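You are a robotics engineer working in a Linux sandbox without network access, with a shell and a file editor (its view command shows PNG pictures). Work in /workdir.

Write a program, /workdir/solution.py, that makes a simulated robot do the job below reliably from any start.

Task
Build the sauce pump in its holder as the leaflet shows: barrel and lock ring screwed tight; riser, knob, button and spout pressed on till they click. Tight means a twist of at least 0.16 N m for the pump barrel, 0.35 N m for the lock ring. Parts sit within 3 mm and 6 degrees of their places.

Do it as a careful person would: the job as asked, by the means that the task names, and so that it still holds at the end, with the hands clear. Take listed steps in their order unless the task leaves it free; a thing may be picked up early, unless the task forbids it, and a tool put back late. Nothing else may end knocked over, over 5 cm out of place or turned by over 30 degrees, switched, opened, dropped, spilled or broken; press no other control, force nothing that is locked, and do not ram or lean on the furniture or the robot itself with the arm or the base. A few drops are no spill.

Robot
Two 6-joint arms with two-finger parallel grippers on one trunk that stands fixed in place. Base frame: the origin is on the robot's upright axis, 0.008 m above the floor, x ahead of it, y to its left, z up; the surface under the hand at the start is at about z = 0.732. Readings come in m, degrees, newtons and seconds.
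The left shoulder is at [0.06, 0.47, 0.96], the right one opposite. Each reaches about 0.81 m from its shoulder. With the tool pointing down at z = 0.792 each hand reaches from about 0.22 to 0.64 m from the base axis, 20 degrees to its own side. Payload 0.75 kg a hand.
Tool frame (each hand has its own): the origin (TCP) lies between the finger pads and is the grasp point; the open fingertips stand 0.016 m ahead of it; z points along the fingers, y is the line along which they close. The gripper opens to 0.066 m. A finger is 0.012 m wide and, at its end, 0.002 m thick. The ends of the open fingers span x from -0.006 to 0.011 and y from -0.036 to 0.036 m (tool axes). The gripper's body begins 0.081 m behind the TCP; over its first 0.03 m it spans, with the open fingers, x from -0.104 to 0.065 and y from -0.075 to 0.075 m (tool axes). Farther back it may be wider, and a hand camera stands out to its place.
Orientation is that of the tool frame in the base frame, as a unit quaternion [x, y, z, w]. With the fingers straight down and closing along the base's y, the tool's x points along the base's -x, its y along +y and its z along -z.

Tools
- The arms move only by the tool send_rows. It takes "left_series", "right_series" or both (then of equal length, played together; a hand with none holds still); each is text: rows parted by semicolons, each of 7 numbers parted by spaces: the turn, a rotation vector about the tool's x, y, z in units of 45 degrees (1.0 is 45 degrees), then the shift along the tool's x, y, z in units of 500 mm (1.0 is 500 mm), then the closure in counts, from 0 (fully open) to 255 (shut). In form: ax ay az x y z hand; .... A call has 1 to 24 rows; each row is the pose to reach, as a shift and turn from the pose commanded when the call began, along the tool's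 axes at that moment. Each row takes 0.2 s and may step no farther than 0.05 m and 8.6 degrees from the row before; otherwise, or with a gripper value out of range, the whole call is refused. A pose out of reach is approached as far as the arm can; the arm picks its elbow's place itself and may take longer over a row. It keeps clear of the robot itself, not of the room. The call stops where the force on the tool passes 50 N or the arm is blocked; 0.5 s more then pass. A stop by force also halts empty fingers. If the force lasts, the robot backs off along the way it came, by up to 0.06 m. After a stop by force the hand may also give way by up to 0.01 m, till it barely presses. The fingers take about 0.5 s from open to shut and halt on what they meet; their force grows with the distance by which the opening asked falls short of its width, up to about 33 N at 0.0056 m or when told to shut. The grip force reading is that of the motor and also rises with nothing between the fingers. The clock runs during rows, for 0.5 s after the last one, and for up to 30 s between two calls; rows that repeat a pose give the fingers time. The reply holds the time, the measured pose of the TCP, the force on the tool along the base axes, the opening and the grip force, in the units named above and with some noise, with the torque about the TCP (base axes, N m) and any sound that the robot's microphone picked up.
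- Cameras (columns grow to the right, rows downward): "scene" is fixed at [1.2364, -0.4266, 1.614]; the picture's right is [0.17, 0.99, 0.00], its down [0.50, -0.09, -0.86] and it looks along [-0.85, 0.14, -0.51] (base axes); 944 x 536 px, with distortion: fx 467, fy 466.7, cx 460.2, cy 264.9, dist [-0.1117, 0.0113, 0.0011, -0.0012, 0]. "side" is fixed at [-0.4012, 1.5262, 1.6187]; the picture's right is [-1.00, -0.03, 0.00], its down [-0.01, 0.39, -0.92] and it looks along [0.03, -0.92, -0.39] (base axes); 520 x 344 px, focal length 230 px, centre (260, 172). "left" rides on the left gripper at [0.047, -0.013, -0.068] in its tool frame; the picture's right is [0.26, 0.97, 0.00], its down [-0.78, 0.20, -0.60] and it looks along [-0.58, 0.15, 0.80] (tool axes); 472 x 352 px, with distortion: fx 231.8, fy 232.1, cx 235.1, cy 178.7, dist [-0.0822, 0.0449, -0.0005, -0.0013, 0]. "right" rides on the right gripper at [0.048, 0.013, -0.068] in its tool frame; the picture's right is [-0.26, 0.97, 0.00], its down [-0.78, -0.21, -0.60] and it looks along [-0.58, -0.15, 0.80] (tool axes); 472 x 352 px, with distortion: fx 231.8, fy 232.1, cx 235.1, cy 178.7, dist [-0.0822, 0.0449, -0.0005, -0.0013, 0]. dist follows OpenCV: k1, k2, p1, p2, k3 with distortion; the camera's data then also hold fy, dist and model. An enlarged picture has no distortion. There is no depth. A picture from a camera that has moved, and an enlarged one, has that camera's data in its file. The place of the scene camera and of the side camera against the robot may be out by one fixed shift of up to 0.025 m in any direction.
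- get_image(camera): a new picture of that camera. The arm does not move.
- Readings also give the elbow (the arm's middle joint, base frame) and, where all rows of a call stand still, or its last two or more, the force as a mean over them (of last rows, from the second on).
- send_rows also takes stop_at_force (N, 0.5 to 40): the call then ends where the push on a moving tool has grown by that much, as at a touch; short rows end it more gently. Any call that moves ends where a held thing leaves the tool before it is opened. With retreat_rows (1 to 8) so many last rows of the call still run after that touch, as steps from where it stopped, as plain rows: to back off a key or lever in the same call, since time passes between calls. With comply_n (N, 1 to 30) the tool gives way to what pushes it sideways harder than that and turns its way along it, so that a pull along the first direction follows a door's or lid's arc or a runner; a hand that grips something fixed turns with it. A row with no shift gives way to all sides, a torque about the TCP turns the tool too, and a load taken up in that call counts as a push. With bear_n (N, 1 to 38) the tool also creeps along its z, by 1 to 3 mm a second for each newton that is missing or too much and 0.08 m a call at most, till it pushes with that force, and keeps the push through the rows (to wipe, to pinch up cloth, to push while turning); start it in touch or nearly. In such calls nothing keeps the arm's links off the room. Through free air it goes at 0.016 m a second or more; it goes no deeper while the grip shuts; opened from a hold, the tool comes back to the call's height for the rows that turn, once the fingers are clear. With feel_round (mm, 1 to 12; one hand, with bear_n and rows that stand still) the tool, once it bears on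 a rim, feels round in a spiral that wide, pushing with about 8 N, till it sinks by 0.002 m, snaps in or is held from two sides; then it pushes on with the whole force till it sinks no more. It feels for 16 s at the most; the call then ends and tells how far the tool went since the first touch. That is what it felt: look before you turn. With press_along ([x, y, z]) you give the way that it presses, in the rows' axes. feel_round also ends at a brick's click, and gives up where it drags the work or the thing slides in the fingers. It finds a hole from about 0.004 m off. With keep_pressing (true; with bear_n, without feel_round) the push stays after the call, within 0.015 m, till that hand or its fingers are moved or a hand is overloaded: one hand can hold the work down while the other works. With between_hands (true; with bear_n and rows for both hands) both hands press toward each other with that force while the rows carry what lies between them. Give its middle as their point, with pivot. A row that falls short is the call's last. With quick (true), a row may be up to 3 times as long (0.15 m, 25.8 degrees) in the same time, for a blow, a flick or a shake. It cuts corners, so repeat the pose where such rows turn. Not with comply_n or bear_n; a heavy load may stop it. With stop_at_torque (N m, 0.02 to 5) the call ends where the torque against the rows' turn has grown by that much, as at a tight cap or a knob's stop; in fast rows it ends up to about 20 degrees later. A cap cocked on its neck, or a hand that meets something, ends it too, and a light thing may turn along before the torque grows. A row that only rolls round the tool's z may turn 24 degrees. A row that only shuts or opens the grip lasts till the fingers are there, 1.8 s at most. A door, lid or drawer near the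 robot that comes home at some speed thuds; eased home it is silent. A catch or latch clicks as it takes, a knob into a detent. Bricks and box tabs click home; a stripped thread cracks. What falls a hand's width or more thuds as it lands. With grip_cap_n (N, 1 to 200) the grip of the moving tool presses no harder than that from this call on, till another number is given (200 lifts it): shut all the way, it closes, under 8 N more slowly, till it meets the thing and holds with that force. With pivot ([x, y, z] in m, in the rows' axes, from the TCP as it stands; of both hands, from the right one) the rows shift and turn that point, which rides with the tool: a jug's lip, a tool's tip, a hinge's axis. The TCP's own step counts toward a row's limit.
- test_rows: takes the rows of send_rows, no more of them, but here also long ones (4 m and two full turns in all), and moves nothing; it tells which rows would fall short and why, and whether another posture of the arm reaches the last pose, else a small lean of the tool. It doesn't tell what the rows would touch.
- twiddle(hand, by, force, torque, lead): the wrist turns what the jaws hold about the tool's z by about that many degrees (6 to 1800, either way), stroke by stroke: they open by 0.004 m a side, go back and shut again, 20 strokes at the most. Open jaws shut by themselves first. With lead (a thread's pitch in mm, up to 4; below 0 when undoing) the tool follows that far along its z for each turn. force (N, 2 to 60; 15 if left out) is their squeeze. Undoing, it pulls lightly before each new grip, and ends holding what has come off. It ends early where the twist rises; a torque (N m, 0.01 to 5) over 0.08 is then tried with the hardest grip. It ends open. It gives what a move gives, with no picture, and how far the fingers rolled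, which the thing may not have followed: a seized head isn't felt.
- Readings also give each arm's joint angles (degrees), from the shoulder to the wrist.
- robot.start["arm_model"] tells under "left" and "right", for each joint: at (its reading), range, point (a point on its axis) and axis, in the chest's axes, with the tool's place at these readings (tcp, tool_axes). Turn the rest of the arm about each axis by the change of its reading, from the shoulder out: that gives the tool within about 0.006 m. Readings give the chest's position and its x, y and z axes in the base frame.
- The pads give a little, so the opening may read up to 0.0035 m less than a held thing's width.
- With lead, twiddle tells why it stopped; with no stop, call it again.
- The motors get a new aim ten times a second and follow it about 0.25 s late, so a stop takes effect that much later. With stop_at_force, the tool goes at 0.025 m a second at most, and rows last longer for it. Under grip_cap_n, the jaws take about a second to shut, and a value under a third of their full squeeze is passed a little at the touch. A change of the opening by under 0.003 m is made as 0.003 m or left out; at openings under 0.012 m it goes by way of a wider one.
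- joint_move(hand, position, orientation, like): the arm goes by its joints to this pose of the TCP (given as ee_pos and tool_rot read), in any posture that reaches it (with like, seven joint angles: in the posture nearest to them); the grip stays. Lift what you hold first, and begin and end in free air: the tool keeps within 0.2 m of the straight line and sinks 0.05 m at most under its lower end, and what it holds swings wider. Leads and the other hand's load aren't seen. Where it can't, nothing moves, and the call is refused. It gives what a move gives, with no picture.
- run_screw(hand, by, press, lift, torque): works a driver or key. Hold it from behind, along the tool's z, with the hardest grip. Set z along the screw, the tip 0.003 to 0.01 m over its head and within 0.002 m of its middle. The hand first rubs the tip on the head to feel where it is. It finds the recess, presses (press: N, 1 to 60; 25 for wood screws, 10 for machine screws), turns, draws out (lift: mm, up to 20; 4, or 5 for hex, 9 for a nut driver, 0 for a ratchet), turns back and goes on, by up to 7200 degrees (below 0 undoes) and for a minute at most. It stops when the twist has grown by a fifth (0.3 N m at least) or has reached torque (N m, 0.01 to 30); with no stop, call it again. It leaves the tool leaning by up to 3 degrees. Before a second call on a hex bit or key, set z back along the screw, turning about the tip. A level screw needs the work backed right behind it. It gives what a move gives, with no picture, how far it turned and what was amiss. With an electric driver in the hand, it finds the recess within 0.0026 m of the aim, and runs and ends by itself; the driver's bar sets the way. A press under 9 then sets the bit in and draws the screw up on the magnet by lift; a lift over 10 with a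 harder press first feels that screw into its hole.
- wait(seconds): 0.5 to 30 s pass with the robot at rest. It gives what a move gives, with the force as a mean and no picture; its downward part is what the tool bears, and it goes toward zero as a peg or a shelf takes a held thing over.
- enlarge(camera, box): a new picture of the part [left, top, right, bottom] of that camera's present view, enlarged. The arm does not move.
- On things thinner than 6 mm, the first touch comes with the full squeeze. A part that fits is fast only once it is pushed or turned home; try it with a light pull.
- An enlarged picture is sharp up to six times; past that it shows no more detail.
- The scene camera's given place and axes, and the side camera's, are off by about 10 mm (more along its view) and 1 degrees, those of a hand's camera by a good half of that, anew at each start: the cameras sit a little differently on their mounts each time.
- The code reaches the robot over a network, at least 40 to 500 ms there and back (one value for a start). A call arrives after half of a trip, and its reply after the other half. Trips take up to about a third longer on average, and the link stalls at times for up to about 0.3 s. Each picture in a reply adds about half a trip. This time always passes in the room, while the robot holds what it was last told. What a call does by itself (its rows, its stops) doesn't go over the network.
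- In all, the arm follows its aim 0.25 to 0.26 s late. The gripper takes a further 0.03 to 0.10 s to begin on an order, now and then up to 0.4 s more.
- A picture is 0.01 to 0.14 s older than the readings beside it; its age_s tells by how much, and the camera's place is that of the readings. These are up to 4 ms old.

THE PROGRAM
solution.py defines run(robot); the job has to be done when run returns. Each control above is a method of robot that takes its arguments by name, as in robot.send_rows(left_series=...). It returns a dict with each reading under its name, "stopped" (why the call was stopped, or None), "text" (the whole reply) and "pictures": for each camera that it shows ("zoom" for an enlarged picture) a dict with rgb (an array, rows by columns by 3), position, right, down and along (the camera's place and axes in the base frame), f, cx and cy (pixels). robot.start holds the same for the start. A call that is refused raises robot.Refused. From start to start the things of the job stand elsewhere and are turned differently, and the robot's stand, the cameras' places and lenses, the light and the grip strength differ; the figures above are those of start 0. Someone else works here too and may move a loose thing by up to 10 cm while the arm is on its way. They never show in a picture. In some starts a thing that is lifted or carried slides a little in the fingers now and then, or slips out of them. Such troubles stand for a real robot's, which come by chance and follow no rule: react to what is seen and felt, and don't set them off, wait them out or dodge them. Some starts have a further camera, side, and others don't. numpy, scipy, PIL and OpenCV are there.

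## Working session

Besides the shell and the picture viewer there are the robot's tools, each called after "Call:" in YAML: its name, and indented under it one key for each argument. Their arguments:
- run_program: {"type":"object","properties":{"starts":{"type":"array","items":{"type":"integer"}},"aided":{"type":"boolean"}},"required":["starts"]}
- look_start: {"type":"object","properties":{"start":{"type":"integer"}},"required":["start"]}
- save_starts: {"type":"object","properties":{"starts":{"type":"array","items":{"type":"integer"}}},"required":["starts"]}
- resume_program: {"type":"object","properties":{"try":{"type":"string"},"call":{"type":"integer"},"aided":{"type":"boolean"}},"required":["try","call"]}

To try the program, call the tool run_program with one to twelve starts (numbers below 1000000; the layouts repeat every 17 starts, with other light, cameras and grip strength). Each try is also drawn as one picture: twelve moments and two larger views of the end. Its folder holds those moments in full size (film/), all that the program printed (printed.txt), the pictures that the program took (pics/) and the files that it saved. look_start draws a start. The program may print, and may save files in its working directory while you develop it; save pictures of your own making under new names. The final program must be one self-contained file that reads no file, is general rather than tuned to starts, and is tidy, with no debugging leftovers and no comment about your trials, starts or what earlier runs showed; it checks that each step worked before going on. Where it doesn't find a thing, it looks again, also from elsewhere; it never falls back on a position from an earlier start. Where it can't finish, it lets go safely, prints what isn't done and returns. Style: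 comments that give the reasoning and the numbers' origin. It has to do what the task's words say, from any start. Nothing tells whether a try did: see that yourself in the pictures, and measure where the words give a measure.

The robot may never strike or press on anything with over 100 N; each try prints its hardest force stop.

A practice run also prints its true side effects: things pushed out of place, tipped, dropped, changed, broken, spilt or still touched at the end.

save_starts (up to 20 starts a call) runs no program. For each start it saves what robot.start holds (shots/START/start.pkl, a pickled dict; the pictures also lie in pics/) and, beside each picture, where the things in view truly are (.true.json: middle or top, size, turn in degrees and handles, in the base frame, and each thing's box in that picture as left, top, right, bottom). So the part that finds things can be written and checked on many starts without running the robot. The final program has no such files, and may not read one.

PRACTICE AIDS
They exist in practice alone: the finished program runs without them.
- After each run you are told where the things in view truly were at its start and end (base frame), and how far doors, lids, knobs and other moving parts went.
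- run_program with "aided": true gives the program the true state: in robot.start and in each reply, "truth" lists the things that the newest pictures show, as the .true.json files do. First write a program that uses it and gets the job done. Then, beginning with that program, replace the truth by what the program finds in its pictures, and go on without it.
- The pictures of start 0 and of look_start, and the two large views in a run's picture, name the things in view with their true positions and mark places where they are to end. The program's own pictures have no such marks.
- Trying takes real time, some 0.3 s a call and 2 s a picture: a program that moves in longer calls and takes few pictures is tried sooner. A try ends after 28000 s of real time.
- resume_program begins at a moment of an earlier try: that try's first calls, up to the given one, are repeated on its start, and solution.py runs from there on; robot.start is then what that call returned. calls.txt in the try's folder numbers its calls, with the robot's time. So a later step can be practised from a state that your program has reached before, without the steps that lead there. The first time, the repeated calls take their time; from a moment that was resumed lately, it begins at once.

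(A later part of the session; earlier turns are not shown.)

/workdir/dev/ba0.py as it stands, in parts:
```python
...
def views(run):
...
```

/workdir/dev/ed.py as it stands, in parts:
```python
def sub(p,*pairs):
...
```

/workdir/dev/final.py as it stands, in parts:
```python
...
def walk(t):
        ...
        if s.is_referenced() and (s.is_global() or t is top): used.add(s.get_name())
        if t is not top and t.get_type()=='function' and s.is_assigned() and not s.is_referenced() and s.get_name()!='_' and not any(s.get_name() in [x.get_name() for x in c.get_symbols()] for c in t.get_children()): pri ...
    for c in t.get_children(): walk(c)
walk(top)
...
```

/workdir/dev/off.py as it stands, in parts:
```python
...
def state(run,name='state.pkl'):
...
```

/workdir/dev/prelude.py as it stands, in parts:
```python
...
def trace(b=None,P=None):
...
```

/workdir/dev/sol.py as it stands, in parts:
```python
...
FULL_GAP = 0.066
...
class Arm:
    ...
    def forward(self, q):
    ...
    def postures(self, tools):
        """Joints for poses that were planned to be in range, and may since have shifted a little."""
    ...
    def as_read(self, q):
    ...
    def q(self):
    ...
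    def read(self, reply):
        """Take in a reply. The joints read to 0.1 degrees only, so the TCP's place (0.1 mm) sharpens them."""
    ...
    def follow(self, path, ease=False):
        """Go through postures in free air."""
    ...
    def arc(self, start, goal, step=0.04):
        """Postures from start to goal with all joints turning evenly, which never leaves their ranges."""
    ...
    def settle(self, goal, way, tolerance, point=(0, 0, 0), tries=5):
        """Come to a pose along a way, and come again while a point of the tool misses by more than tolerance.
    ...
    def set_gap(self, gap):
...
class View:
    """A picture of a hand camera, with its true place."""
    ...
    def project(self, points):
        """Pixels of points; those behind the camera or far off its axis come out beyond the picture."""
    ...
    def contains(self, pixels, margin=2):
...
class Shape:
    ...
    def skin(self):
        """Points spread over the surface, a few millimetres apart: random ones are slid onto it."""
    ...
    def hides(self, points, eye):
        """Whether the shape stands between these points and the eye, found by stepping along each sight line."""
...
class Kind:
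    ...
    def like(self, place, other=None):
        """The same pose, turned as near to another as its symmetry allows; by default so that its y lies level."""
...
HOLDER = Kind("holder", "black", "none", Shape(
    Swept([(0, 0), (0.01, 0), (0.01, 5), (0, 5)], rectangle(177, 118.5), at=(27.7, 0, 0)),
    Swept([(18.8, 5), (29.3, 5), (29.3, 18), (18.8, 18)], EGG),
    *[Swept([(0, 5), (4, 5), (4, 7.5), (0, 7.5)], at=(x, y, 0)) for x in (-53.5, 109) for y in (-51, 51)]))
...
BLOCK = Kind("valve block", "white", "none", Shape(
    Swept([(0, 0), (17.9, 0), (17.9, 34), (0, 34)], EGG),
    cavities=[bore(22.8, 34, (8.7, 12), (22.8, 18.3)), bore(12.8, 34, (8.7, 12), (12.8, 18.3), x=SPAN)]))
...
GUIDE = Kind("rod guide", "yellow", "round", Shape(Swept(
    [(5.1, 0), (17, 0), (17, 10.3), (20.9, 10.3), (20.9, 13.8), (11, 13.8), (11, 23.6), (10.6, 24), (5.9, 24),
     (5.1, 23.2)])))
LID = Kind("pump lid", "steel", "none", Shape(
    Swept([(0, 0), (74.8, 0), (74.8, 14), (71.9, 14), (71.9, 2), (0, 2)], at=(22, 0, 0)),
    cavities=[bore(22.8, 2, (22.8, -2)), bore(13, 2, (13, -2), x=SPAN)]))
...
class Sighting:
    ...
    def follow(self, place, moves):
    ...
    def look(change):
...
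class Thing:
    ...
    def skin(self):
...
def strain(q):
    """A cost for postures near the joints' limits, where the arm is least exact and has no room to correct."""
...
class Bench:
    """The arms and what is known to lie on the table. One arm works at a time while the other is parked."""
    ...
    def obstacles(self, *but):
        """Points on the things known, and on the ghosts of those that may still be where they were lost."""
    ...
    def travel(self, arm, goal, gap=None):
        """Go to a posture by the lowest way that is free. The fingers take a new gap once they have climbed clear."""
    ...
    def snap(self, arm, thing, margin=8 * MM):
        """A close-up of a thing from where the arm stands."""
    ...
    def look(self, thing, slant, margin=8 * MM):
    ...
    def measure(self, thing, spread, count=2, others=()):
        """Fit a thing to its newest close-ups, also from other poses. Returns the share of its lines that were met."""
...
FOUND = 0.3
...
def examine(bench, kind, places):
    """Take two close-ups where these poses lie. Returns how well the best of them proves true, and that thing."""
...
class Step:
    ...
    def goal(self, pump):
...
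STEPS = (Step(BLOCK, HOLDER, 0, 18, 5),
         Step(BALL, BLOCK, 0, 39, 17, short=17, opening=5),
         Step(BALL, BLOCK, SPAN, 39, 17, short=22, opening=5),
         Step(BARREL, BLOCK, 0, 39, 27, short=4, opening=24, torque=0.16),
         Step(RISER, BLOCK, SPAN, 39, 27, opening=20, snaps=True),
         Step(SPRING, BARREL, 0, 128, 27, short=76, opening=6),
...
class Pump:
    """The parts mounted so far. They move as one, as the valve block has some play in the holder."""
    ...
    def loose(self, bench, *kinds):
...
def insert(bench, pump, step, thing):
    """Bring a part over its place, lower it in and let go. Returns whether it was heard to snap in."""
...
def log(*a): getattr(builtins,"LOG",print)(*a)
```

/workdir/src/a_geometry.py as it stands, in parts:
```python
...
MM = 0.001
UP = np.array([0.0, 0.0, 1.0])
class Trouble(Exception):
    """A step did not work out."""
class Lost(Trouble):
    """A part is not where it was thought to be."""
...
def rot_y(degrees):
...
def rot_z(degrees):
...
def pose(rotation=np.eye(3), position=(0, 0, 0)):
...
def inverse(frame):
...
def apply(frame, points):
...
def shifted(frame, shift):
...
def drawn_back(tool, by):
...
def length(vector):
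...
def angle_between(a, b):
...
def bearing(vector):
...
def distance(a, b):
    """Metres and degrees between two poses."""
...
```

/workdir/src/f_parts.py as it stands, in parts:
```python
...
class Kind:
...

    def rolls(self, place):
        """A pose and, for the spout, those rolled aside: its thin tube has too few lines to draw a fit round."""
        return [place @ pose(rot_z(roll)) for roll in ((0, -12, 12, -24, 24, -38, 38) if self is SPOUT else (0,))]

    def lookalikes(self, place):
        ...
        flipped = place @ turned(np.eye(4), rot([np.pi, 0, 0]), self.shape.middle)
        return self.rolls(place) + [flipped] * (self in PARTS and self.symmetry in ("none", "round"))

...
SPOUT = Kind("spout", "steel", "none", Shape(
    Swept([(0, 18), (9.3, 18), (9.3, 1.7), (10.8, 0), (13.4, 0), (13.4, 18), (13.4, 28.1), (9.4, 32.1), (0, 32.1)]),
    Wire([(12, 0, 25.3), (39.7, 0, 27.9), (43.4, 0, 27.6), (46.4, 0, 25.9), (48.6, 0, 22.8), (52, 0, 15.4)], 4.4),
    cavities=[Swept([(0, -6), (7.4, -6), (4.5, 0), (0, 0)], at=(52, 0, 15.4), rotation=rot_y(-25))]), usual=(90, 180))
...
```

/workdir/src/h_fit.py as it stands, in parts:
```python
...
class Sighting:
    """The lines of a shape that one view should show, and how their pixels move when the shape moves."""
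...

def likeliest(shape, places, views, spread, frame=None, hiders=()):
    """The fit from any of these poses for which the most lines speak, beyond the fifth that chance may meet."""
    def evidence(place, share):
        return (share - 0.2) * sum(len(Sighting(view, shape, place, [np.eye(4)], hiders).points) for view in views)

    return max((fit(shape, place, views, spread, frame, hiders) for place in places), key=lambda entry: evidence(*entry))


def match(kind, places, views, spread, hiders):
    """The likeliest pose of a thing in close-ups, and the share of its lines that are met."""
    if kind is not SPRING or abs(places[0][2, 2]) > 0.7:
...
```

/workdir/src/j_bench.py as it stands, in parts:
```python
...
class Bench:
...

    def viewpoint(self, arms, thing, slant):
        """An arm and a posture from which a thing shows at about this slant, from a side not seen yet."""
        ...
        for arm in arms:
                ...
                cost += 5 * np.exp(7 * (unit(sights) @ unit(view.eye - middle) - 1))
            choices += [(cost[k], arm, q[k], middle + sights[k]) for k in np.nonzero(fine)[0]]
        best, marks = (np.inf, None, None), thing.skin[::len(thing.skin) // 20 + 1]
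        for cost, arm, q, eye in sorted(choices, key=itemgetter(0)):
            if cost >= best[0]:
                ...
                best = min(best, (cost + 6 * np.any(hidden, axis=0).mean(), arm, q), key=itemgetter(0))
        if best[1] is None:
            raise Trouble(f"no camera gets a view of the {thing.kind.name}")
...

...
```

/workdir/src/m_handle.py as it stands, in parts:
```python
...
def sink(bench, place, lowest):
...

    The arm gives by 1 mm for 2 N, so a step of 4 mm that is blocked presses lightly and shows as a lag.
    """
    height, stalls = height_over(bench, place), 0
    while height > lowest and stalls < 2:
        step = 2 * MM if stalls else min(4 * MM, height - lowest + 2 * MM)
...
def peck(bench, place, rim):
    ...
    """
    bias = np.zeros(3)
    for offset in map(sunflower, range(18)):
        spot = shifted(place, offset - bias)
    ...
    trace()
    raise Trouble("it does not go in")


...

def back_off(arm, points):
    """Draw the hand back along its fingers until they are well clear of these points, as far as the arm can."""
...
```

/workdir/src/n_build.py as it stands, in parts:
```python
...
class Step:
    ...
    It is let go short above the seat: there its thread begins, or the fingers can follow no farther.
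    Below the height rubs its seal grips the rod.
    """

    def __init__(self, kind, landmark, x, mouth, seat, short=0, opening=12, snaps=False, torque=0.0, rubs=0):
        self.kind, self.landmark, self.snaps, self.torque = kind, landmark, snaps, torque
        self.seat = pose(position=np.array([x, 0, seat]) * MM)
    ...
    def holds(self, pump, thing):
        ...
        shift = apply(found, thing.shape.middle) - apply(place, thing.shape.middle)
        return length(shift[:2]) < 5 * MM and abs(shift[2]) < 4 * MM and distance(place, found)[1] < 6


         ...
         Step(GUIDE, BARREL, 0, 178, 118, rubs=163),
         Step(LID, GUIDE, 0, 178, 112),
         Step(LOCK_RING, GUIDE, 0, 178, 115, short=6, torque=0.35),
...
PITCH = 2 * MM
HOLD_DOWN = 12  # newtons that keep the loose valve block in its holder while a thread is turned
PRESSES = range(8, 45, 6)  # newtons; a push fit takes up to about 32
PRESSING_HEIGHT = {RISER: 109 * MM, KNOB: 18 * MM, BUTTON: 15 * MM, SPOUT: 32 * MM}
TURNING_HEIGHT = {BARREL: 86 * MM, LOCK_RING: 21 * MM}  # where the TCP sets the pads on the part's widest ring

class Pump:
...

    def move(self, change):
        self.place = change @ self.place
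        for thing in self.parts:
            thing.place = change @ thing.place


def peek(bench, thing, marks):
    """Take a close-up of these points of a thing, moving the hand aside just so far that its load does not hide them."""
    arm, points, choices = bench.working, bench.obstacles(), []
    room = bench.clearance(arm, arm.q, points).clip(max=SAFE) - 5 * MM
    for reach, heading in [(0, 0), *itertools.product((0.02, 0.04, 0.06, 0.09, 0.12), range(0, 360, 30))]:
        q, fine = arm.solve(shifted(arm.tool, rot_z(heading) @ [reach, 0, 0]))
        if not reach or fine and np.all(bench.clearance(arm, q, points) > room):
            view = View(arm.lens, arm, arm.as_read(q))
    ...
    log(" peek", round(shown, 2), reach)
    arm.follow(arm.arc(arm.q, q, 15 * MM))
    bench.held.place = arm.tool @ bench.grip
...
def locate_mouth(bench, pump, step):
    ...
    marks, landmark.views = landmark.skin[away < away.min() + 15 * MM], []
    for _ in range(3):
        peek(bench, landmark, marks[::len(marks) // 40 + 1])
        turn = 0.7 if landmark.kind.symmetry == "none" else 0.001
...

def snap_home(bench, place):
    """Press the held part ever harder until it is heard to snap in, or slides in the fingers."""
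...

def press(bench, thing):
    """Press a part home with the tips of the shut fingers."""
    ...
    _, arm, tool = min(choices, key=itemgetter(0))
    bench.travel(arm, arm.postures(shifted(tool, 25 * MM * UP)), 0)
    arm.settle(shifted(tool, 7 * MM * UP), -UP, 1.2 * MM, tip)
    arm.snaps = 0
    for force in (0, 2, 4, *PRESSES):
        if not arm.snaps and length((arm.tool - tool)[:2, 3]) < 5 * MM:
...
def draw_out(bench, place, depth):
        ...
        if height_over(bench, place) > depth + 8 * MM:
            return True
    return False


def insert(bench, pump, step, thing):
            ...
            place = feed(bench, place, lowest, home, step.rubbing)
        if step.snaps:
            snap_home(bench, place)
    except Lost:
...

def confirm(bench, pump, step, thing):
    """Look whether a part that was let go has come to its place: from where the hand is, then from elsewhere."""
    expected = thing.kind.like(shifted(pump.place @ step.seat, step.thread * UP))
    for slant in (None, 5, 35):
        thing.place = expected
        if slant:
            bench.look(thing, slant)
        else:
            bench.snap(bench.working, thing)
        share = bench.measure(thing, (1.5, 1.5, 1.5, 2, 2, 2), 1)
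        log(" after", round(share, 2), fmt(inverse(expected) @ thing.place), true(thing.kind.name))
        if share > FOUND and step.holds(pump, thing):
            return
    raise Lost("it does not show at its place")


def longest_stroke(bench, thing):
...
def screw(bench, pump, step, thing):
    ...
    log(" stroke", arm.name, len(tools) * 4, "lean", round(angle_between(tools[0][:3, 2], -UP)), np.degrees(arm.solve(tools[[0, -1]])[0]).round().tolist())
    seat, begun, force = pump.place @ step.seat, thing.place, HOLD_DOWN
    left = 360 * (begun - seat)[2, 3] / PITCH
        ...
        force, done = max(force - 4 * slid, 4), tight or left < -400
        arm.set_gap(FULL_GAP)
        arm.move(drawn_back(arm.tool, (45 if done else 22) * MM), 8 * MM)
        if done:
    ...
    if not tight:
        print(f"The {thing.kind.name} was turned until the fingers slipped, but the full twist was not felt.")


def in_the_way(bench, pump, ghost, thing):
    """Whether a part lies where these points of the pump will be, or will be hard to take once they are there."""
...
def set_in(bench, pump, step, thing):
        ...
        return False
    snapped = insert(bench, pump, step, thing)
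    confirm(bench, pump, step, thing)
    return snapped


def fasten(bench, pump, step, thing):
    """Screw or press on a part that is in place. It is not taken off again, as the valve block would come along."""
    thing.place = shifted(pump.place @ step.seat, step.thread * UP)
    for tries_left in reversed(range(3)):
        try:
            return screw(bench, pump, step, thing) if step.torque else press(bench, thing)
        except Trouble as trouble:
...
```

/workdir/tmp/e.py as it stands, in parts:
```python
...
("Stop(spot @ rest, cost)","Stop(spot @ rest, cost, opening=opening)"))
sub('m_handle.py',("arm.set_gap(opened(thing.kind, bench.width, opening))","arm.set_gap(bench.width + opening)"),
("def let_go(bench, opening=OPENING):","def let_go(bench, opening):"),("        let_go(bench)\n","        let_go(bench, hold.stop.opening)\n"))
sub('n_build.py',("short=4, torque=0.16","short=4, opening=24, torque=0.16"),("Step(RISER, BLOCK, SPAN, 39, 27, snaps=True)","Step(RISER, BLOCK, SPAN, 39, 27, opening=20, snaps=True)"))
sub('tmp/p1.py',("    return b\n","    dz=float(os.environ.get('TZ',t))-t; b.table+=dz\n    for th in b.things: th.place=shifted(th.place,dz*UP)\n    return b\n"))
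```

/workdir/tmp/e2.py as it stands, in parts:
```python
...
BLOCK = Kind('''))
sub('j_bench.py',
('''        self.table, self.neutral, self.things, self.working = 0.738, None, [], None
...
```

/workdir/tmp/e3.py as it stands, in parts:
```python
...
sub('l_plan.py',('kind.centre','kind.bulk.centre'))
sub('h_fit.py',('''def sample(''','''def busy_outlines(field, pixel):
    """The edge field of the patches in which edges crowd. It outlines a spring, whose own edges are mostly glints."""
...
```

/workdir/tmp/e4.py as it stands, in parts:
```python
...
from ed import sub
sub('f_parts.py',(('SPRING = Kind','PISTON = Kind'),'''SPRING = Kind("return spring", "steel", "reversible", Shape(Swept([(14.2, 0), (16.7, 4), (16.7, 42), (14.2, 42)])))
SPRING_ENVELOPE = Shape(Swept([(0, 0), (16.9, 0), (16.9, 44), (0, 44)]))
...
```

View /workdir/tmp/a.png

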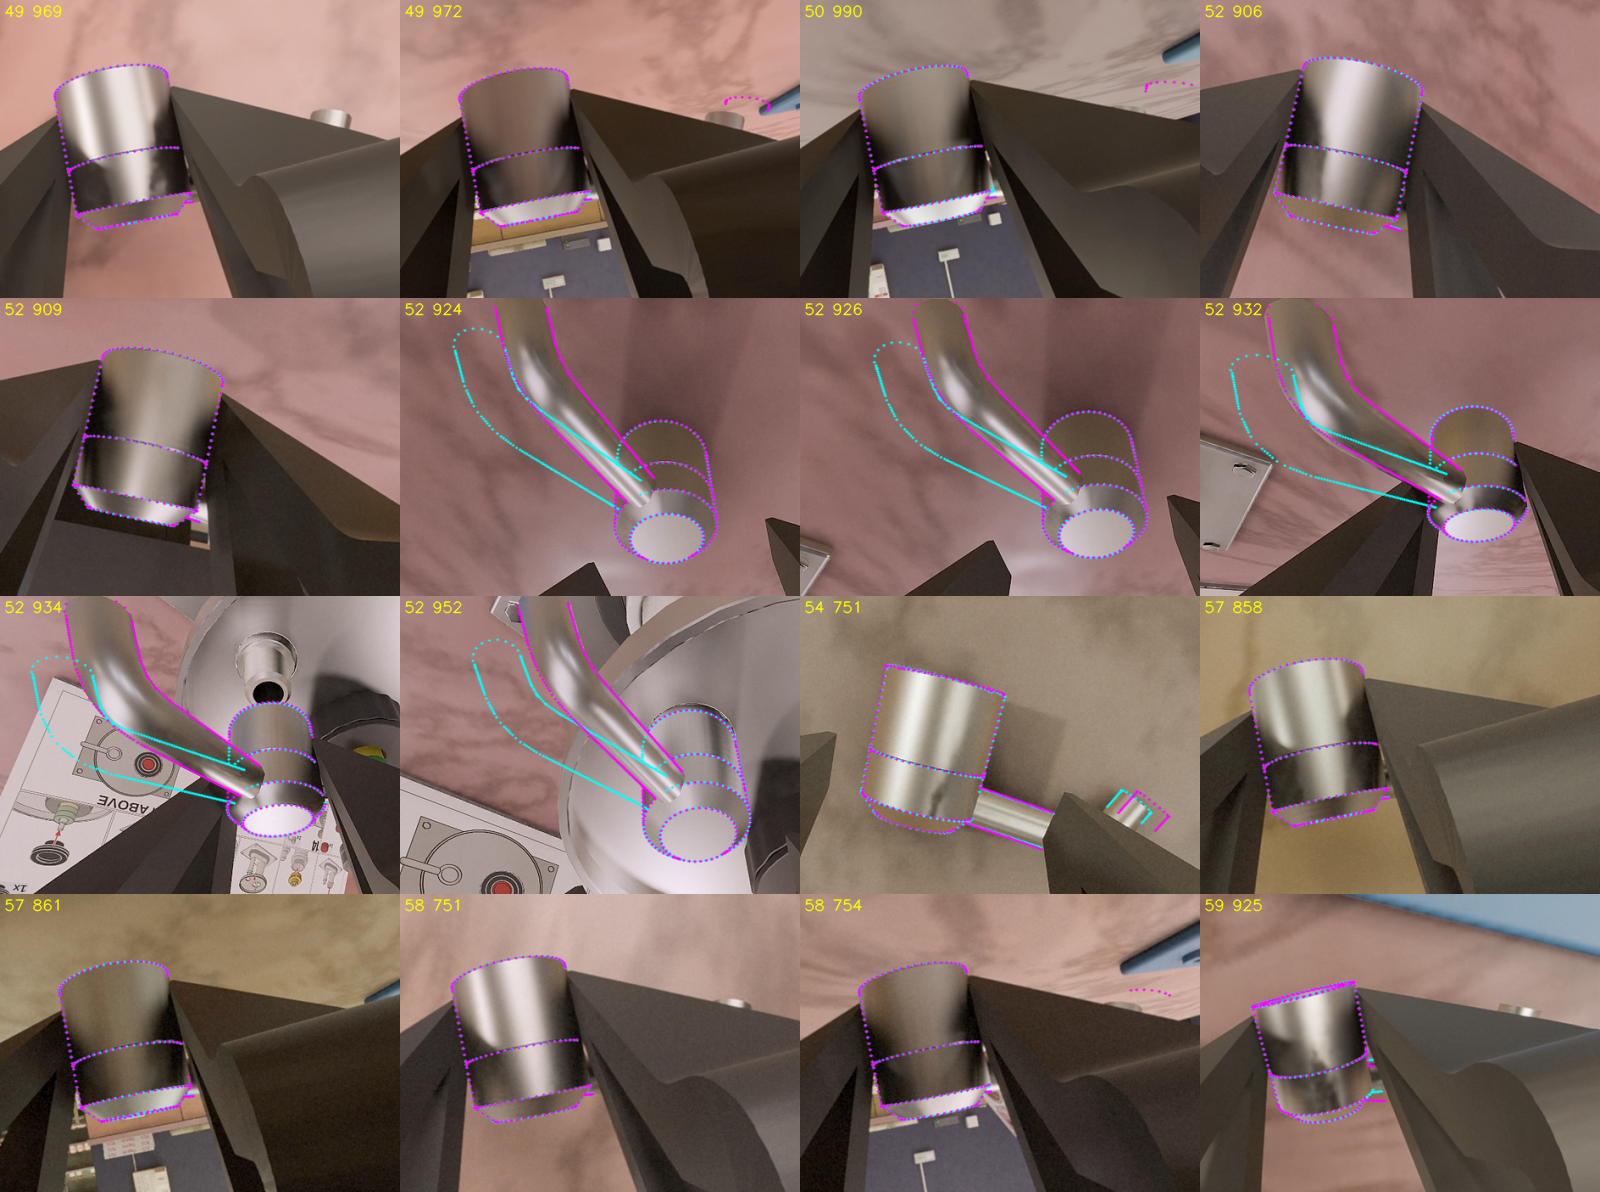

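```bash
cd /workdir && export OMP_NUM_THREADS=1 && python3 - <<'E'
import sys; sys.path.insert(0,'dev')
from ed import sub
sub('f_parts.py',("def rolls(self, place):","def rolls(self, place, most=36):"),
("for roll in ((0, -12, 12, -24, 24, -38, 38) if self is SPOUT else (0,))]","for roll in sorted(range(-most, most + 1, 12), key=abs) if self is SPOUT or not roll]"),
("return self.rolls(place) + [flipped]","return self.rolls(place, 180) + [flipped]"))
sub('h_fit.py',(("def likeliest","def match"),'''def likeliest(shape, places, views, spread, frame=None, hiders=()):
    """The fit for which the most lines speak, beyond the fifth that chance may meet. Near ties go to the first pose."""
    fits = [fit(shape, place, views, spread, frame, hiders) for place in places]
    evidence = [(share - 0.2) * sum(len(Sighting(view, shape, place, [np.eye(4)], hiders).points) for view in views)
                for place, share in fits]
    evidence[0] += 0.2 * abs(evidence[0])
    return fits[np.argmax(evidence)]


'''))
sub('j_bench.py',("choices += [(cost[k], arm, q[k], middle + sights[k]) for k","choices += [(cost[k], arm, q[k]) for k"),
(("        for cost, arm, q, eye in sorted","        if best[1] is None:"),'''        for cost, arm, q in sorted(choices, key=itemgetter(0)):
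            if cost >= best[0]:
                break
            if self.clearance(arm, q, points).min() > SAFE:
                best = min(best, (cost + 6 * (1 - self.shown(arm, q, thing, marks)), arm, q), key=itemgetter(0))
'''),
("    def viewpoint(self",'''    def shown(self, arm, q, thing, marks):
        """The share of these points on a thing that an arm's camera would see past the other things and its fingers."""
        view = View(arm.lens, arm, arm.as_read(q))
        hiders = view.hiders + self.hiders(thing, self.held) + ([(self.held.shape, view.tool @ self.grip)] if self.held else [])
        hidden = [shape.hides(apply(inverse(place), marks), apply(inverse(place), view.eye)) for shape, place in hiders]
        return (view.contains(view.project(marks), 8) & ~np.any(hidden, axis=0)).mean()

    def viewpoint(self'''))
sub('m_handle.py',("""    The arm gives by 1 mm for 2 N, so a step of 4 mm that is blocked presses lightly and shows as a lag.
""","""    The arm gives by 1 mm for 2 N, so a step of 4 mm that is blocked presses lightly and shows as a lag.
    Sticking joints also lag for a step or two, but then hardly any force is read.
"""),("    while height > lowest and stalls < 2:","    while height > lowest and stalls < (2 if bench.working.force[2] > 4 else 4):"))
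E
python3 dev/build.py; . dev/f.sh; grep -h -B4 "TROUBLE it does not go in" runs/045_start{50,52,59}/log.txt | grep -v settle | cut -c1-700
```

```text
[357]  path (2.4 3.4 19.9 F1) (-0.0 0.5 15.8 F1) (1.5 2.9 14.2 F2) (1.7 2.8 12.9 F2) (2.0 2.6 12.4 F2) (2.1 2.5 12.2 F4)
[375]  path (1.5 3.4 12.7 F1) (1.2 3.0 14.0 F1) (1.4 3.2 13.1 F2) (2.5 4.1 14.3 F1) (1.4 3.2 15.2 F1) (2.1 2.8 12.1 F2) (1.8 1.5 12.6 F2) (0.9 2.8 13.6 F1) (2.2 2.2 12.3 F3) (2.1 2.6 12.8 F3) (1.7 2.6 12.3 F2) (1.5 2.7 12.7 F2) (2.4 3.3 14.8 F1) (1.6 2.7 12.1 F2) (1.8 3.4 13.0 F1) (1.4 2.2 12.6 F2) (1.2 2.3 12.6 F2) (1.3 3.8 12.6 F3)
[375]  path 
[376] TROUBLE it does not go in [([0.482, 0.008, 0.849], -178.0, 3, [0.794, 0.905])] 
--
[370]  path (0.9 0.7 14.5 F1) (0.7 0.4 11.8 F3) (0.8 0.6 11.8 F5) (0.8 0.5 11.7 F7)
[388]  path (0.1 -0.2 11.7 F4) (1.1 0.4 11.8 F3) (0.2 -0.3 11.7 F4) (1.4 0.9 11.6 F3) (0.6 0.9 11.7 F4) (3.0 0.3 11.9 F1) (0.1 1.3 11.6 F4) (1.2 -0.0 11.6 F3) (1.6 0.4 11.7 F2) (-1.4 1.2 11.8 F4) (3.5 -1.0 11.8 F2) (1.4 1.1 11.6 F2) (1.4 0.2 11.8 F4) (1.3 0.4 11.6 F4) (-0.4 0.5 11.7 F2) (1.0 -0.0 11.6 F4) (2.0 0.4 11.6 F3) (-1.5 1.2 11.6 F4)
[388]  path 
[389] TROUBLE it does not go in [([0.49, -0.063, 0.858], -46.0, 0, [0.803, 0.913])] 
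--
[238]  path (0.9 -1.9 12.3 F-0) (0.8 -1.2 10.8 F0) (0.9 -1.3 8.5 F1) (1.2 -2.8 9.1 F0) (0.3 -0.2 7.0 F2) (0.7 -1.2 7.2 F2) (1.1 -1.7 7.1 F1)
[256]  path (1.8 -2.6 9.5 F0) (1.0 -1.1 6.8 F0) (0.7 -1.9 7.1 F1) (1.2 -1.7 7.0 F2) (1.3 -1.7 8.1 F1) (0.3 -2.5 7.1 F1) (0.9 -1.2 7.2 F0) (1.2 -0.8 8.0 F0) (0.4 -1.5 7.4 F1) (0.3 -1.4 6.9 F1) (0.6 -1.4 8.5 F1) (0.9 -1.5 6.9 F2) (0.8 -0.7 7.1 F1) (0.8 -1.6 6.9 F-0) (0.3 -1.2 6.9 F2) (0.7 -0.8 7.0 F0) (0.1 -1.6 6.8 F1) (1.5 -1.8 8.0 F1)
[256]  path 
[257] TROUBLE it does not go in [([0.508, -0.019, 0.842], -178.0, 2, [0.791, 0.894])] 
```

```bash
cd /workdir && export OMP_NUM_THREADS=1 && python3 - <<'E'
import sys; sys.path.insert(0,'dev')
from ed import sub
sub('m_handle.py',(("    bias = np.zeros(3)\n    for offset in map(sunflower","    trace()\n    raise Trouble(\"it does not go in\")"),'''    arm, bias, depth = bench.working, np.zeros(3), 3.5 * MM
    for offset in map(sunflower, range(18)):
        spot = shifted(place, offset - bias)
        if glide(bench, spot, rim + np.r_[MM * np.array([4, 6, 6, 4, 2.5, 1.5, 0.7]), np.linspace(0, -depth, 6)]) < rim - 1.5 * MM:
            trace()
            return spot
        bias[:2] += 0.35 * ((arm.tool @ bench.grip)[:3, 3] - place[:3, 3] - offset)[:2]
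        # It is to be set down with 3 to 7 N.
        depth = np.clip(depth + 0.7 * MM * np.sign(arm.force[2].clip(3, 7) - arm.force[2]), 3.5 * MM, 7 * MM)
'''),
("def back_off(arm",'''def stir(bench, place):
    """Swivel the lid on the barrel. Its small hole may hang on the riser's shoulder unfelt, as it tips in the fingers."""
    for height in (4 * MM, 1 * MM):
        steer(bench, place, [shifted(place, height * UP) @ pose(rot_z(2.5 * np.sin(phase)), [1.2 * MM * np.cos(phase), 0, 0])
                             for phase in np.radians(range(0, 720, 36))] + [shifted(place, height * UP)] * 2)
    sink(bench, place, -1 * MM)


def back_off(arm'''))
sub('n_build.py',
("""    Below the height rubs its seal grips the rod.
""","""    Below the height rubs its seal grips the rod. If it catches on its way down, it hangs tilted by so many degrees.
"""),
("torque=0.0, rubs=0):","torque=0.0, rubs=0, hangs=0):"),
("self.kind, self.landmark, self.snaps, self.torque = kind, landmark, snaps, torque","self.kind, self.landmark, self.snaps, self.torque, self.hangs = kind, landmark, snaps, torque, hangs"),
("distance(place, found)[1] < 6\n","distance(place, found)[1] < (self.hangs / 2 or 6)\n"),
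("Step(LID, GUIDE, 0, 178, 112)","Step(LID, GUIDE, 0, 178, 112, hangs=5)"),
("LOCK_RING: 21 * MM}","LOCK_RING: 22 * MM}"),
("""            thing.place = change @ thing.place
""",'''            thing.place = change @ thing.place

    def sighted(self, bench, landmark):
        """The share of a landmark's lines that its newest picture shows, and by how much the pump is then off."""
        turn = 0.7 if landmark.kind in (HOLDER, BLOCK) else 0.001
        place, share = fit(landmark.shape, landmark.place, landmark.views[-1:], (1.8, 1.8, 2.5, 0.001, 0.001, turn),
                           hiders=bench.hiders(landmark))
        log(" mouth", round(share, 2), (place[:3, 3] - landmark.place[:3, 3]) / MM)
        return share, place @ inverse(landmark.place)
'''),
("""    def move(self, change):
        self.place = change @ self.place
        for thing in self.parts:
""","""    def move(self, change, landmark):
        self.place = change @ self.place
        for thing in {landmark, *self.parts}:
"""),
(("            view = View(arm.lens, arm, arm.as_read(q))","    arm.follow(arm.arc(arm.q, q, 15"),'''            eye = apply(arm.forward(q), arm.mount[:3, 3])
            again = any(length(eye - view.eye) < 15 * MM for view in thing.views)
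            choices.append((bench.shown(arm, q, thing, marks) - 4 * reach - 0.05 * strain(q) - 0.5 * again, q))
    q = max(choices, key=itemgetter(0))[1]
'''),
(("    for _ in range(3):\n        peek(","def snap_home"),'''    share, change = 0, None
    for _ in range(3):
        if share < 1.4 * FOUND:
            peek(bench, landmark, marks[::len(marks) // 40 + 1])
            share, change = max((share, change), pump.sighted(bench, landmark), key=itemgetter(0))
    if share < FOUND:
        raise Trouble(f"the {step.landmark.name} does not show where it should")
    pump.move(change, landmark)
    return change


def locate_part(bench, pump, thing):
    """Measure a mounted part with the hand that hovers over it: the two arms may disagree by 5 mm."""
    bench.snap(bench.working, thing)
    share, change = pump.sighted(bench, thing)
    if share > 1.2 * FOUND:
        pump.move(change, thing)


'''),
("""    bench.travel(arm, arm.postures(shifted(tool, 25 * MM * UP)), 0)
""","""    bench.travel(arm, arm.postures(shifted(tool, 25 * MM * UP)), 0)
    locate_part(bench, pump, thing)
    tool = shifted(tool, apply(thing.place, PRESSING_HEIGHT[thing.kind] * UP) - top)
"""),
("""        if step.snaps:
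            snap_home""","""        if step.hangs:
            stir(bench, place)
        if step.snaps:
            snap_home"""),
(('    """Look whether a part that was let go','        log(" after"'),'''    """Look whether a part that was let go has come to its place: from where the hand is, then from elsewhere.

    A slight tilt shows only from the side.
    """
    expected = thing.kind.like(shifted(pump.place @ step.seat, step.thread * UP))
    hanging = [expected @ pose(rot_y(-step.hangs), 2 * MM * UP)] if step.hangs else []
    for slant in (55, 45) if hanging else (None, 5, 35):
        thing.place = expected
        if slant:
            bench.look(thing, slant)
        else:
            bench.snap(bench.working, thing)
        share = bench.measure(thing, (1.5, 1.5, 1.5, 2, 2, 2), 1 + len(hanging), hanging)
'''),
(("    seat, begun, force = pump.place @ step.seat","        arm.set_gap(FULL_GAP)\n"),'''    begun, force, higher = thing.place, HOLD_DOWN, 0
    left = 360 * (begun - pump.place @ step.seat)[2, 3] / PITCH
    bench.travel(arm, arm.postures(drawn_back(tools[0], 45 * MM)), FULL_GAP)
    locate_part(bench, pump, thing)
    while True:
        first = shifted(tools[0], (thing.place - begun)[:3, 3] + higher * UP)
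        arm.settle(first, first[:3, 2], 1.5 * MM)
        arm.set_gap(0)
        angle, tight, slid = turn(arm, first, 4 * len(tools) - 4, 0 if higher else left, step.torque, force)
        left -= angle
        thing.place = shifted(pump.place @ step.seat, PITCH * max(left, 0) / 360 * UP)
        # Slippery pads need their hold for the twist. A thread may take up to a turn to catch.
        force, done = max(force - 4 * slid, 4), tight or left < -400
        if tight and left > EARLY and higher < 4 * MM:
            # The fingertips may have rubbed on what is below.
            done, higher = False, higher + 2.5 * MM
'''),
("""but the full twist was not felt.")
""","""but the full twist was not felt.")
    elif left > EARLY:
        print(f"The {thing.kind.name} is tight {left:.0f} degrees before the end of its thread, so it may sit high.")
"""),
("HOLD_DOWN = 12 ","EARLY = 150  # degrees; a thread gets tight within 30 degrees of its end\nHOLD_DOWN = 12 "),
("""    snapped = insert(bench, pump, step, thing)
    confirm(bench, pump, step, thing)
    return snapped
""","""    snapped = insert(bench, pump, step, thing)
    if not shows_in_place(bench, pump, step, thing):
        if not snapped:
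            raise Lost("it does not show at its place")
        # Pulling it off would lift the whole pump.
        print(f"The {thing.kind.name} has clicked, but does not show quite at its place.")
    return snapped
"""),
("def confirm(","def shows_in_place("),
("""            return
    raise Lost("it does not show at its place")
""","""            return True
    return False
"""))
E
python3 dev/build.py; python3 dev/final.py; cat tmp/p1.py; . dev/f.sh; f 045_start51 318 375 200
```

```text
unused local clear points
unused local vein_matches j
unused local __init__ marks
unused local glint light
unused local guesses tints
unused local guesses pattern
unused local climb inward
unused local viewpoint outward
unused local examine foot
unused local symmetries pitches
unused local holds_at total
unused local rock axis
unused local rock here
unused local longest_stroke centre
unused local longest_stroke roll
unused local find_on_pump height
undefined {'pump'} unused {'FINGER_SECTIONS'} lines 2494 longest 137
import sys; sys.path.insert(0,'/workdir/dev')
from off import *
import builtins; builtins.LOG=lambda *a:None
def world(s):
    run=glob.glob(f'/workdir/runs/01[13]_start{s}')[0]; arms,views,t,truth=survey(run); G=pickle.load(open(run+'/guess.pkl','rb'))
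    b=Bench.__new__(Bench); b.arms,b.table,b.things,b.held,b.working=arms,t,[],None,None; b.ghosts=[]; b.shunned=[]; b.edges=np.array([[-1,0,.27],[1,0,-.9]])
    for k in (HOLDER,BOARD,LEAFLET,DISH): 
        g,r=G[k.name]; b.things+=[Thing(k,g[i][1]) for i in r[:k.count]]
    for k in PARTS:
        for x in [x for x in truth if k.name in x['name']][:k.count]:
            tilt=x.get('tilt',0); g,r=G[k.name]
            if k in(BLOCK,LID) : P=g[r[0]][1]
            elif k is SPOUT: P=g[r[0]][1] if r else k.usual_rests()[0]
            elif k in(BARREL,RISER): P=pose(rot_z(x['yaw'])@rot_y(tilt)) if not r else g[r[0]][1]
            else: P=np.eye(4)
            th=Thing(k,P); m=np.array(x['centre']); m[2]=max(m[2],t+(th.middle-th.skin)[:,2].max()) if m[2]-t-(th.middle-th.skin)[:,2].max()>.0035 else t+(th.middle-th.skin)[:,2].max(); th.place=shifted(th.place,m-th.middle); b.things.append(th)
    dz=float(os.environ.get('TZ',t))-t; b.table+=dz
    for th in b.things: th.place=shifted(th.place,dz*UP)
    return b
def diag(b,th,goal):
    T,W,C=grips(th.kind); o=[]
    for H in (picks(b,th),holds_at(b,th.kind,goal,T,W,b.arms)):
        pts=b.obstacles(th)
        if not H: o.append('unreach'); continue
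        er=lambda p,h:elbow_room(p,h.tool,h.width,h.gap)
        r=[er(pts,h) for h in H]; h=H[int(np.argmax(r))]
        who=min([t for t in b.things if t is not th],key=lambda t:er(t.skin,h)).kind.name.split()[-1]
        o.append(f'{len(H)}h {min(max(r),.02)*1e3:.1f} {who}')
    return '{'+';'.join(o)+f' @{th.middle[0]:.2f},{th.middle[1]:.2f}'+'}'
def play(b,th,goal,aside=False):
    k=th.kind; o=''
    for _ in range(8):
        c,f=cheapest_chain(b,th,goal,[],aside)
        if c>4.5: c,f=cheapest_chain(b,th,goal,free_stops(b,th),aside)
        if f is None: o+='FAIL'+diag(b,th,goal); c0=99; break
        if not o: o=f'{c:.0f}:'+(diag(b,th,goal) if c>14 else ''); c0=c
        lean=angle_between(f.tool[:3,2],-UP); sk=abs(np.degrees(np.arcsin(f.tool[2,1]))); sk=f's{sk:.0f}' if sk>8 else ''
        if not b.held: b.held,b.grip,b.width,b.working=th,inverse(f.tool)@th.place,f.width,f.arm; o+=f'{f.arm.name[0].upper()}{lean:.0f}{sk}'
        else:
            b.held=None; o+=f'>{lean:.0f}{sk}'; stop=f.stop
            if stop.cost: th.place=k.like(stop.rest.place); o+=('u' if stop.rest.place[2,2]>.9 else 'l')+("'" if stop.rest is not stop else '')
            if stop is goal or aside: break
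    b.held=None; return c0,o
nm=lambda k:k.name.split()[0 if k is LOCK_RING else -1][:4]
if __name__=='__main__':
  for s in map(int,sys.argv[1:]):
    b=world(s); pump=Pump(b); H=pump.place; out=f'{s}:'; t0=time.time()
    for n,st in enumerate(STEPS):
            for s2 in STEPS[n+1:] if st.kind in (BLOCK,BARREL,RISER,LID) else ():
                for th in b.things:
                    if th.kind is s2.kind and th not in pump.parts and in_the_way(b,pump,apply(pump.place@st.seat,st.kind.shape.skin),th): out+=f' ASIDE<{nm(st.kind)} {nm(th.kind)} '+play(b,th,s2.goal(pump),True)[1]
            k=st.kind; th=next(t for t in b.things if t.kind is k and t not in pump.parts); c0,o=play(b,th,st.goal(pump))
            th.place=pump.place@st.seat; pump.parts.append(th)
            if c0>4.9: out+=f' {nm(k)} {o}'
    print(out,f'{time.time()-t0:.0f}s',flush=True)
[318]  hover 0.53 [-0.13  0.67  0.11] [0.56 0.05 0.  ]
[322]  in hand 0.38 [-0.67 -0.16 -0.75] [0.13 0.1  0.02] 0.032
[322] hold left lean 10 [0.47 0.06 0.88] goal [ 43.  46.  54.   5.  71. 149.]
[323] TROUBLE it slipped out of the fingers [([0.509, 0.276, 0.749], -140.0, 90, [0.729, 0.769])] heard: thud | stopped in row 7 (left hand): the held thing left the tool; the commanded pose is now th
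[342] examined return spring [0.52 0.02 0.76] 0.12 5.1 0.06
[348] examined return spring [0.52 0.03 0.76] 0.15 5.0 0.08
[352] examined return spring [0.51 0.28 0.76] 0.29 0.1 0.29
[356] examined return spring [0.43 0.3  0.74] 0.08 9.7 0.01
[360] examined return spring [0.51 0.11 0.75] 0.39 3.0 0.39
[364] examined return spring [0.51 0.28 0.74] 0.19 5.4 0.14
[364] found [0.51 0.11 0.75] [([0.509, 0.276, 0.749], -140.0, 90, [0.729, 0.769])]
[364] hold left lean 25 [0.51 0.11 0.76] pick [ 32.  52.  70.  28.  47. -73.]
[367]  hover 0.24 [ 0.35 -2.86  1.32] [ 2.88  0.   -0.  ]
[367] TROUBLE it is no longer there [([0.509, 0.276, 0.749], -140.0, 90, [0.729, 0.769])] 
[373] examined return spring [0.51 0.11 0.75] 0.29 4.6 0.23
```

```bash
cd /workdir && export OMP_NUM_THREADS=1 && python3 - <<'E'
import sys; sys.path.insert(0,'dev')
from ed import sub
sub('n_build.py',("def press(bench, thing):","def press(bench, pump, thing):"),("else press(bench, thing)","else press(bench, pump, thing)"))
sub('dev/final.py',(("        if t is not top and t.get_type()","    for c in t.get_children(): walk"),""))
E
python3 dev/build.py; python3 dev/final.py; cat > tmp/ex1.py <<'E'
import sys,re; sys.path.insert(0,'/workdir/dev')
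from off import *
import builtins; builtins.LOG=lambda *a:None
np.set_printoptions(precision=3,suppress=True)
for run in sys.argv[1:]:
  for e in fits(run):
    if e['where']!='examine' or 430<e['call']<495 or 512<e['call']<600 and run[-2:]=='51': continue
    b=Bench.__new__(Bench); b.table=e['table']; b.things=[]; b.hiders=lambda *a:e['hiders']; V=list(e['views']); b.look=lambda t,*a:t.views.append(V.pop(0)); t0=time.time()
    m,t=examine(b,e['kind'],[e['before']]); print(run[-2:],e['call'],e['kind'].name,round(e['share'],2),'->',round(m,2),t.middle,round(angle_between(t.place[:3,2],UP)),round(bearing(t.place[:3,2])),f'{time.time()-t0:.0f}s',flush=True)
E
(python3 tmp/ex1.py 045_start51 > tmp/e1.txt & python3 tmp/ex1.py 045_start{49,50,54,57,73} > tmp/e2.txt; wait); cat tmp/e1.txt tmp/e2.txt
```

```text
undefined set() unused {'FINGER_SECTIONS'} lines 2494 longest 137
51 342 return spring 0.12 -> 0.06 [0.516 0.016 0.757] 9 140 0s
51 348 return spring 0.15 -> 0.07 [0.519 0.038 0.759] 6 -63 0s
51 352 return spring 0.29 -> 0.35 [0.513 0.28  0.748] 84 140 9s
51 356 return spring 0.08 -> 0.02 [0.427 0.297 0.746] 5 -85 0s
51 360 return spring 0.39 -> 0.1 [0.511 0.107 0.75 ] 89 93 13s
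51 364 return spring 0.19 -> 0.04 [0.508 0.274 0.742] 85 -137 2s
51 373 return spring 0.29 -> 0.03 [0.511 0.105 0.74 ] 87 94 2s
51 390 return spring 0.12 -> 0.08 [0.52  0.003 0.751] 17 81 0s
51 396 return spring 0.14 -> 0.14 [0.439 0.109 0.757] 13 120 0s
51 403 return spring 0.09 -> 0.04 [ 0.523 -0.011  0.748] 16 50 0s
51 407 return spring 0.17 -> 0.12 [ 0.436 -0.043  0.75 ] 10 -36 12s
51 412 return spring 0.13 -> 0.05 [0.521 0.015 0.753] 66 -82 2s
51 416 return spring 0.22 -> 0.02 [ 0.439 -0.035  0.74 ] 87 -88 2s
51 422 return spring 0.14 -> 0.05 [0.514 0.082 0.742] 88 93 2s
51 427 return spring 0.13 -> 0.05 [0.433 0.023 0.743] 87 95 2s
51 498 return spring 0.18 -> 0.44 [0.511 0.28  0.749] 89 130 12s
51 503 return spring 0.18 -> 0.13 [ 0.453 -0.294  0.759] 8 -93 0s
51 508 return spring 0.19 -> 0.15 [0.2   0.438 0.758] 3 -127 12s
51 512 return spring 0.13 -> 0.15 [0.201 0.429 0.752] 8 89 0s
49 911 spout 0.25 -> 0.58 [ 0.662 -0.296  0.758] 135 157 21s
49 925 spout 0.16 -> 0.19 [ 0.616 -0.251  0.757] 8 56 21s
49 929 spout 0.19 -> 0.52 [ 0.663 -0.296  0.758] 135 157 22s
49 933 spout 0.11 -> 0.13 [ 0.655 -0.284  0.763] 167 -56 5s
49 937 spout 0.11 -> 0.04 [ 0.641 -0.317  0.752] 4 -159 5s
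49 941 spout 0.47 -> 0.47 [ 0.662 -0.296  0.758] 135 157 22s
54 734 spout 0.18 -> 0.58 [0.374 0.361 0.749] 89 -156 20s
54 748 spout 0.58 -> 0.57 [0.374 0.362 0.75 ] 90 -156 5s
57 124 valve block 0.08 -> 0.07 [0.313 0.136 0.752] 176 -115 0s
73 129 valve ball 0.69 -> 0.57 [0.524 0.045 0.752] 0 0 0s
73 160 valve block 0.07 -> 0.09 [0.586 0.277 0.761] 177 -37 0s
```

```bash
cd /workdir && export OMP_NUM_THREADS=1 && cat > tmp/p2.py <<'E'
import sys; sys.path.insert(0,'/workdir/tmp')
from p1 import *
rng=np.random.default_rng(1)
for run in sys.argv[1:]:
  for n,st in enumerate(STEPS):
    if n in(1,2,11): continue
    k=st.kind; out=nm(k)+':'; t0=time.time()
    for rest in k.rests:
        out+=f' [{angle_between(rest[:3,2],UP):.0f}]'
        for rep in range(2):
            b=state('runs/'+run,f's{n-1}.pkl' if n else 'stock.pkl')['b']; pump=getattr(b,'pump',None) or Pump(b); th=pump.loose(b,k)[0]
            for _ in range(200):
                th.place=k.like(pose(rot_z(rng.uniform(0,360)),[rng.uniform(.3,.62),rng.uniform(-.35,.35),b.table])@rest)
                if cKDTree(b.obstacles(th)[:,:2]).query(th.skin[:,:2])[0].min()>.015: break
            out+=' '+play(b,th,st.goal(pump))[1]
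    print(out,f'{time.time()-t0:.0f}s',flush=True)
E
(python3 tmp/p2.py 045_start57 > tmp/e1.txt & python3 tmp/p2.py 045_start54 > tmp/e2.txt; wait); cat tmp/e1.txt tmp/e2.txt
```

```text
bloc: [0] 8:L10>10uR20>20 4:L30>30 [90] FAIL{unreach;33h 3.3 holder @0.56,0.13} FAIL{unreach;33h 3.3 holder @0.33,0.25} [90] FAIL{unreach;33h 3.3 holder @0.30,0.10} FAIL{unreach;33h 3.3 holder @0.50,0.22} [180] FAIL{32h 20.0 ring;33h 3.3 holder @0.57,0.16} FAIL{28h 20.0 spring;33h 3.3 holder @0.55,0.20} [51] FAIL{unreach;33h 3.3 holder @0.34,0.16} FAIL{unreach;33h 3.3 holder @0.42,0.33} [133] FAIL{26h -1.4 ring;33h 3.3 holder @0.43,0.31} FAIL{8h 11.5 ring;33h 3.3 holder @0.62,0.18} 10s
barr: [0] 1:R20>20 2:L30>30 [86] 4:L36>50 4:L36>50 [180] 12:L35>33l'L36>50 12:L35>33l'L36>50 10s
pipe: [0] 3:L40>40 2:R35>35 [87] 4:R37>50 8:L3>3lR32>55 4s
spri: [0] 2:L25>25 2:R20>20 [90] 9:R0>0lR50>40 5:R40>50 8s
pist: [0] 2:L30>30 2:L30>30 [99] 9:L34>44u'R25>25 11:L20>59u'R25>25 6s
guid: [0] 1:R20>20 2:L30>30 [69] 3:L34>35 3:L34>35 [136] 11:L16>35l'L34>35 11:L16>35l'L34>35 [180] 13:L50>45l'L34>35 13:L50>45l'L34>35 26s
lid: [0] 1:L30>30 1:L20>20 2s
lock: [0] 2:L30>30 2:L30>30 [180] FAIL{5432h 20.0 lid;809h 7.2 barrel @0.59,0.28} FAIL{7356h 20.0 lid;809h 7.2 barrel @0.39,0.20} 24s
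ring: [0] 2:R20>20 3:L30>30 2s
knob: [0] 2:L30>30 2:L30>30 [56] 2:R16>40 1:R26>30 [180] FAIL{unreach;281h 17.8 piston @0.40,0.15} FAIL{unreach;281h 17.8 piston @0.45,0.26} 3s
butt: [0] 4:L30>30 4:L30>30 [90] 6:L25>65 10:R10>10lR50>40 [180] 16:{1698h 20.0 lid;545h 2.4 knob @0.59,0.18}L40>50lL50>40 16:{4090h 20.0 lid;545h 2.4 knob @0.41,-0.20}R40>50lR50>40 47s
spou: [0] 1:R10>10 4:L0>0uR10>10 [42] 6:R12>30uR10>10 6:R2>40uR10>10 [90] 9:L30>60 15:{48h 20.0 leaflet;238h 16.4 pipe @0.59,0.09}L20s20>7l'R40>50 [90] 9:L30>43u'R20>20 9:L40>50uR20>20 [135] 13:R16>30lR40>50 13:L26>20lR40>50 [135] 15:{220h 20.0 lid;238h 16.4 pipe @0.31,0.19}L26>20lR30>43u'R10>10 15:{400h 20.0 lid;238h 16.4 pipe @0.37,-0.24}R6>40lR40>50uR10>10 [179] 15:{716h 20.0 lid;238h 16.4 pipe @0.33,0.10}R29>42l'R40>50 15:{652h 20.0 lid;238h 16.4 pipe @0.48,0.28}L39>32l'R40>50 321s
bloc: [0] 15:{32h 20.0 lid;40h 3.7 holder @0.60,-0.25}R10>10uL40>40 14:{56h 20.0 ball;40h 3.7 holder @0.42,-0.13}R0>0uL40>40 [90] FAIL{unreach;40h 3.7 holder @0.47,-0.21} FAIL{unreach;40h 3.7 holder @0.46,-0.30} [90] FAIL{unreach;40h 3.7 holder @0.37,-0.26} FAIL{unreach;40h 3.7 holder @0.43,-0.14} [180] FAIL{42h 20.0 lid;40h 3.7 holder @0.43,-0.19} FAIL{52h 20.0 knob;40h 3.7 holder @0.46,-0.34} [51] FAIL{unreach;40h 3.7 holder @0.44,-0.20} FAIL{unreach;40h 3.7 holder @0.46,-0.25} [133] FAIL{22h 20.0 knob;40h 3.7 holder @0.39,-0.26} FAIL{10h 15.1 ball;40h 3.7 holder @0.36,-0.22} 12s
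barr: [0] 0:L0>0 6:R0>0uL25>25 [86] 10:R1>1lL31>55 9:R31>55uL25>25 [180] 13:R45>23l'L31>55 13:R45>23l'L31>55 18s
pipe: [0] 4:R0>0uL20>20 2:L35>35 [87] 5:R37>50 7:R29s10>60 5s
spri: [0] 1:L0>0 5:R10>10uL5>5 [90] 9:L25>47u'L0>0 8:R35>37u'L5>5 14s
pist: [0] 3:L40>40 4:R0>0uL20>20 [99] 12:R28s15>54u'L20>20 10:R39>39u'L5>5 8s
guid: [0] 2:L30>30 5:R0>0uL15>15 [69] 4:L24>45 5:L21s9>50 [136] 11:L16>35l'L34>35 11:R31>36lL34>35 [180] 13:R50>45l'L34>35 13:R50>45l'L34>35 34s
lid: [0] 0:L10>10 FAIL{574h 20.0 leaflet;237h 20.0 guide @0.43,-0.25} 4s
lock: [0] 4:R5>5uL0>0 4:R5>5uL0>0 [180] FAIL{5404h 20.0 holder;1428h 7.2 barrel @0.59,0.28} FAIL{7098h 20.0 lid;1428h 7.2 barrel @0.43,-0.16} 48s
ring: [0] 3:L25>25 4:R0>0uL0>0 4s
knob: [0] 1:L15>15 3:R5>5uL0>0 [56] 4:R26>30uL0>0 2:L16>40 [180] FAIL{unreach;473h 17.8 piston @0.53,-0.26} FAIL{unreach;473h 17.8 piston @0.60,0.33} 8s
butt: [0] 1:L0>0 FAIL{1792h -8.8 lid;923h 4.0 knob @0.59,0.15} [90] 7:R30>34u'L0>0 FAIL{855h -1.7 lid;923h 4.0 knob @0.59,0.18} [180] 16:{4108h 20.0 lid;923h 4.0 knob @0.41,-0.20}R40>50lL35>55 16:{3364h 20.0 lid;923h 4.0 knob @0.32,-0.30}R40>50lL35>55 69s
spou: [0] 1:L0>0 0:L0>0 [42] 5:R23s9>20uL0>0 6:R2>40uL0>0 [90] FAIL{48h -13.8 lid;262h 16.4 pipe @0.59,0.09} 7:L40>50 [90] 9:R20>53u'L0>0 8:R30>43u'L0>0 [135] 14:L16>30lL40>50 13:R26>20lL40>50 [135] 15:{318h 20.0 lid;262h 16.4 pipe @0.33,0.10}L6>22l'R40>33u'L0>0 15:{213h 20.0 leaflet;262h 16.4 pipe @0.59,0.30}L6>22l'R40>33u'L0>0 [179] 16:{658h 20.0 lid;262h 16.4 pipe @0.46,-0.32}R39>33s10l'L40>50 17:{592h 20.0 lid;262h 16.4 pipe @0.30,-0.20}R41>32l'R40>33u'L0>0 251s
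```

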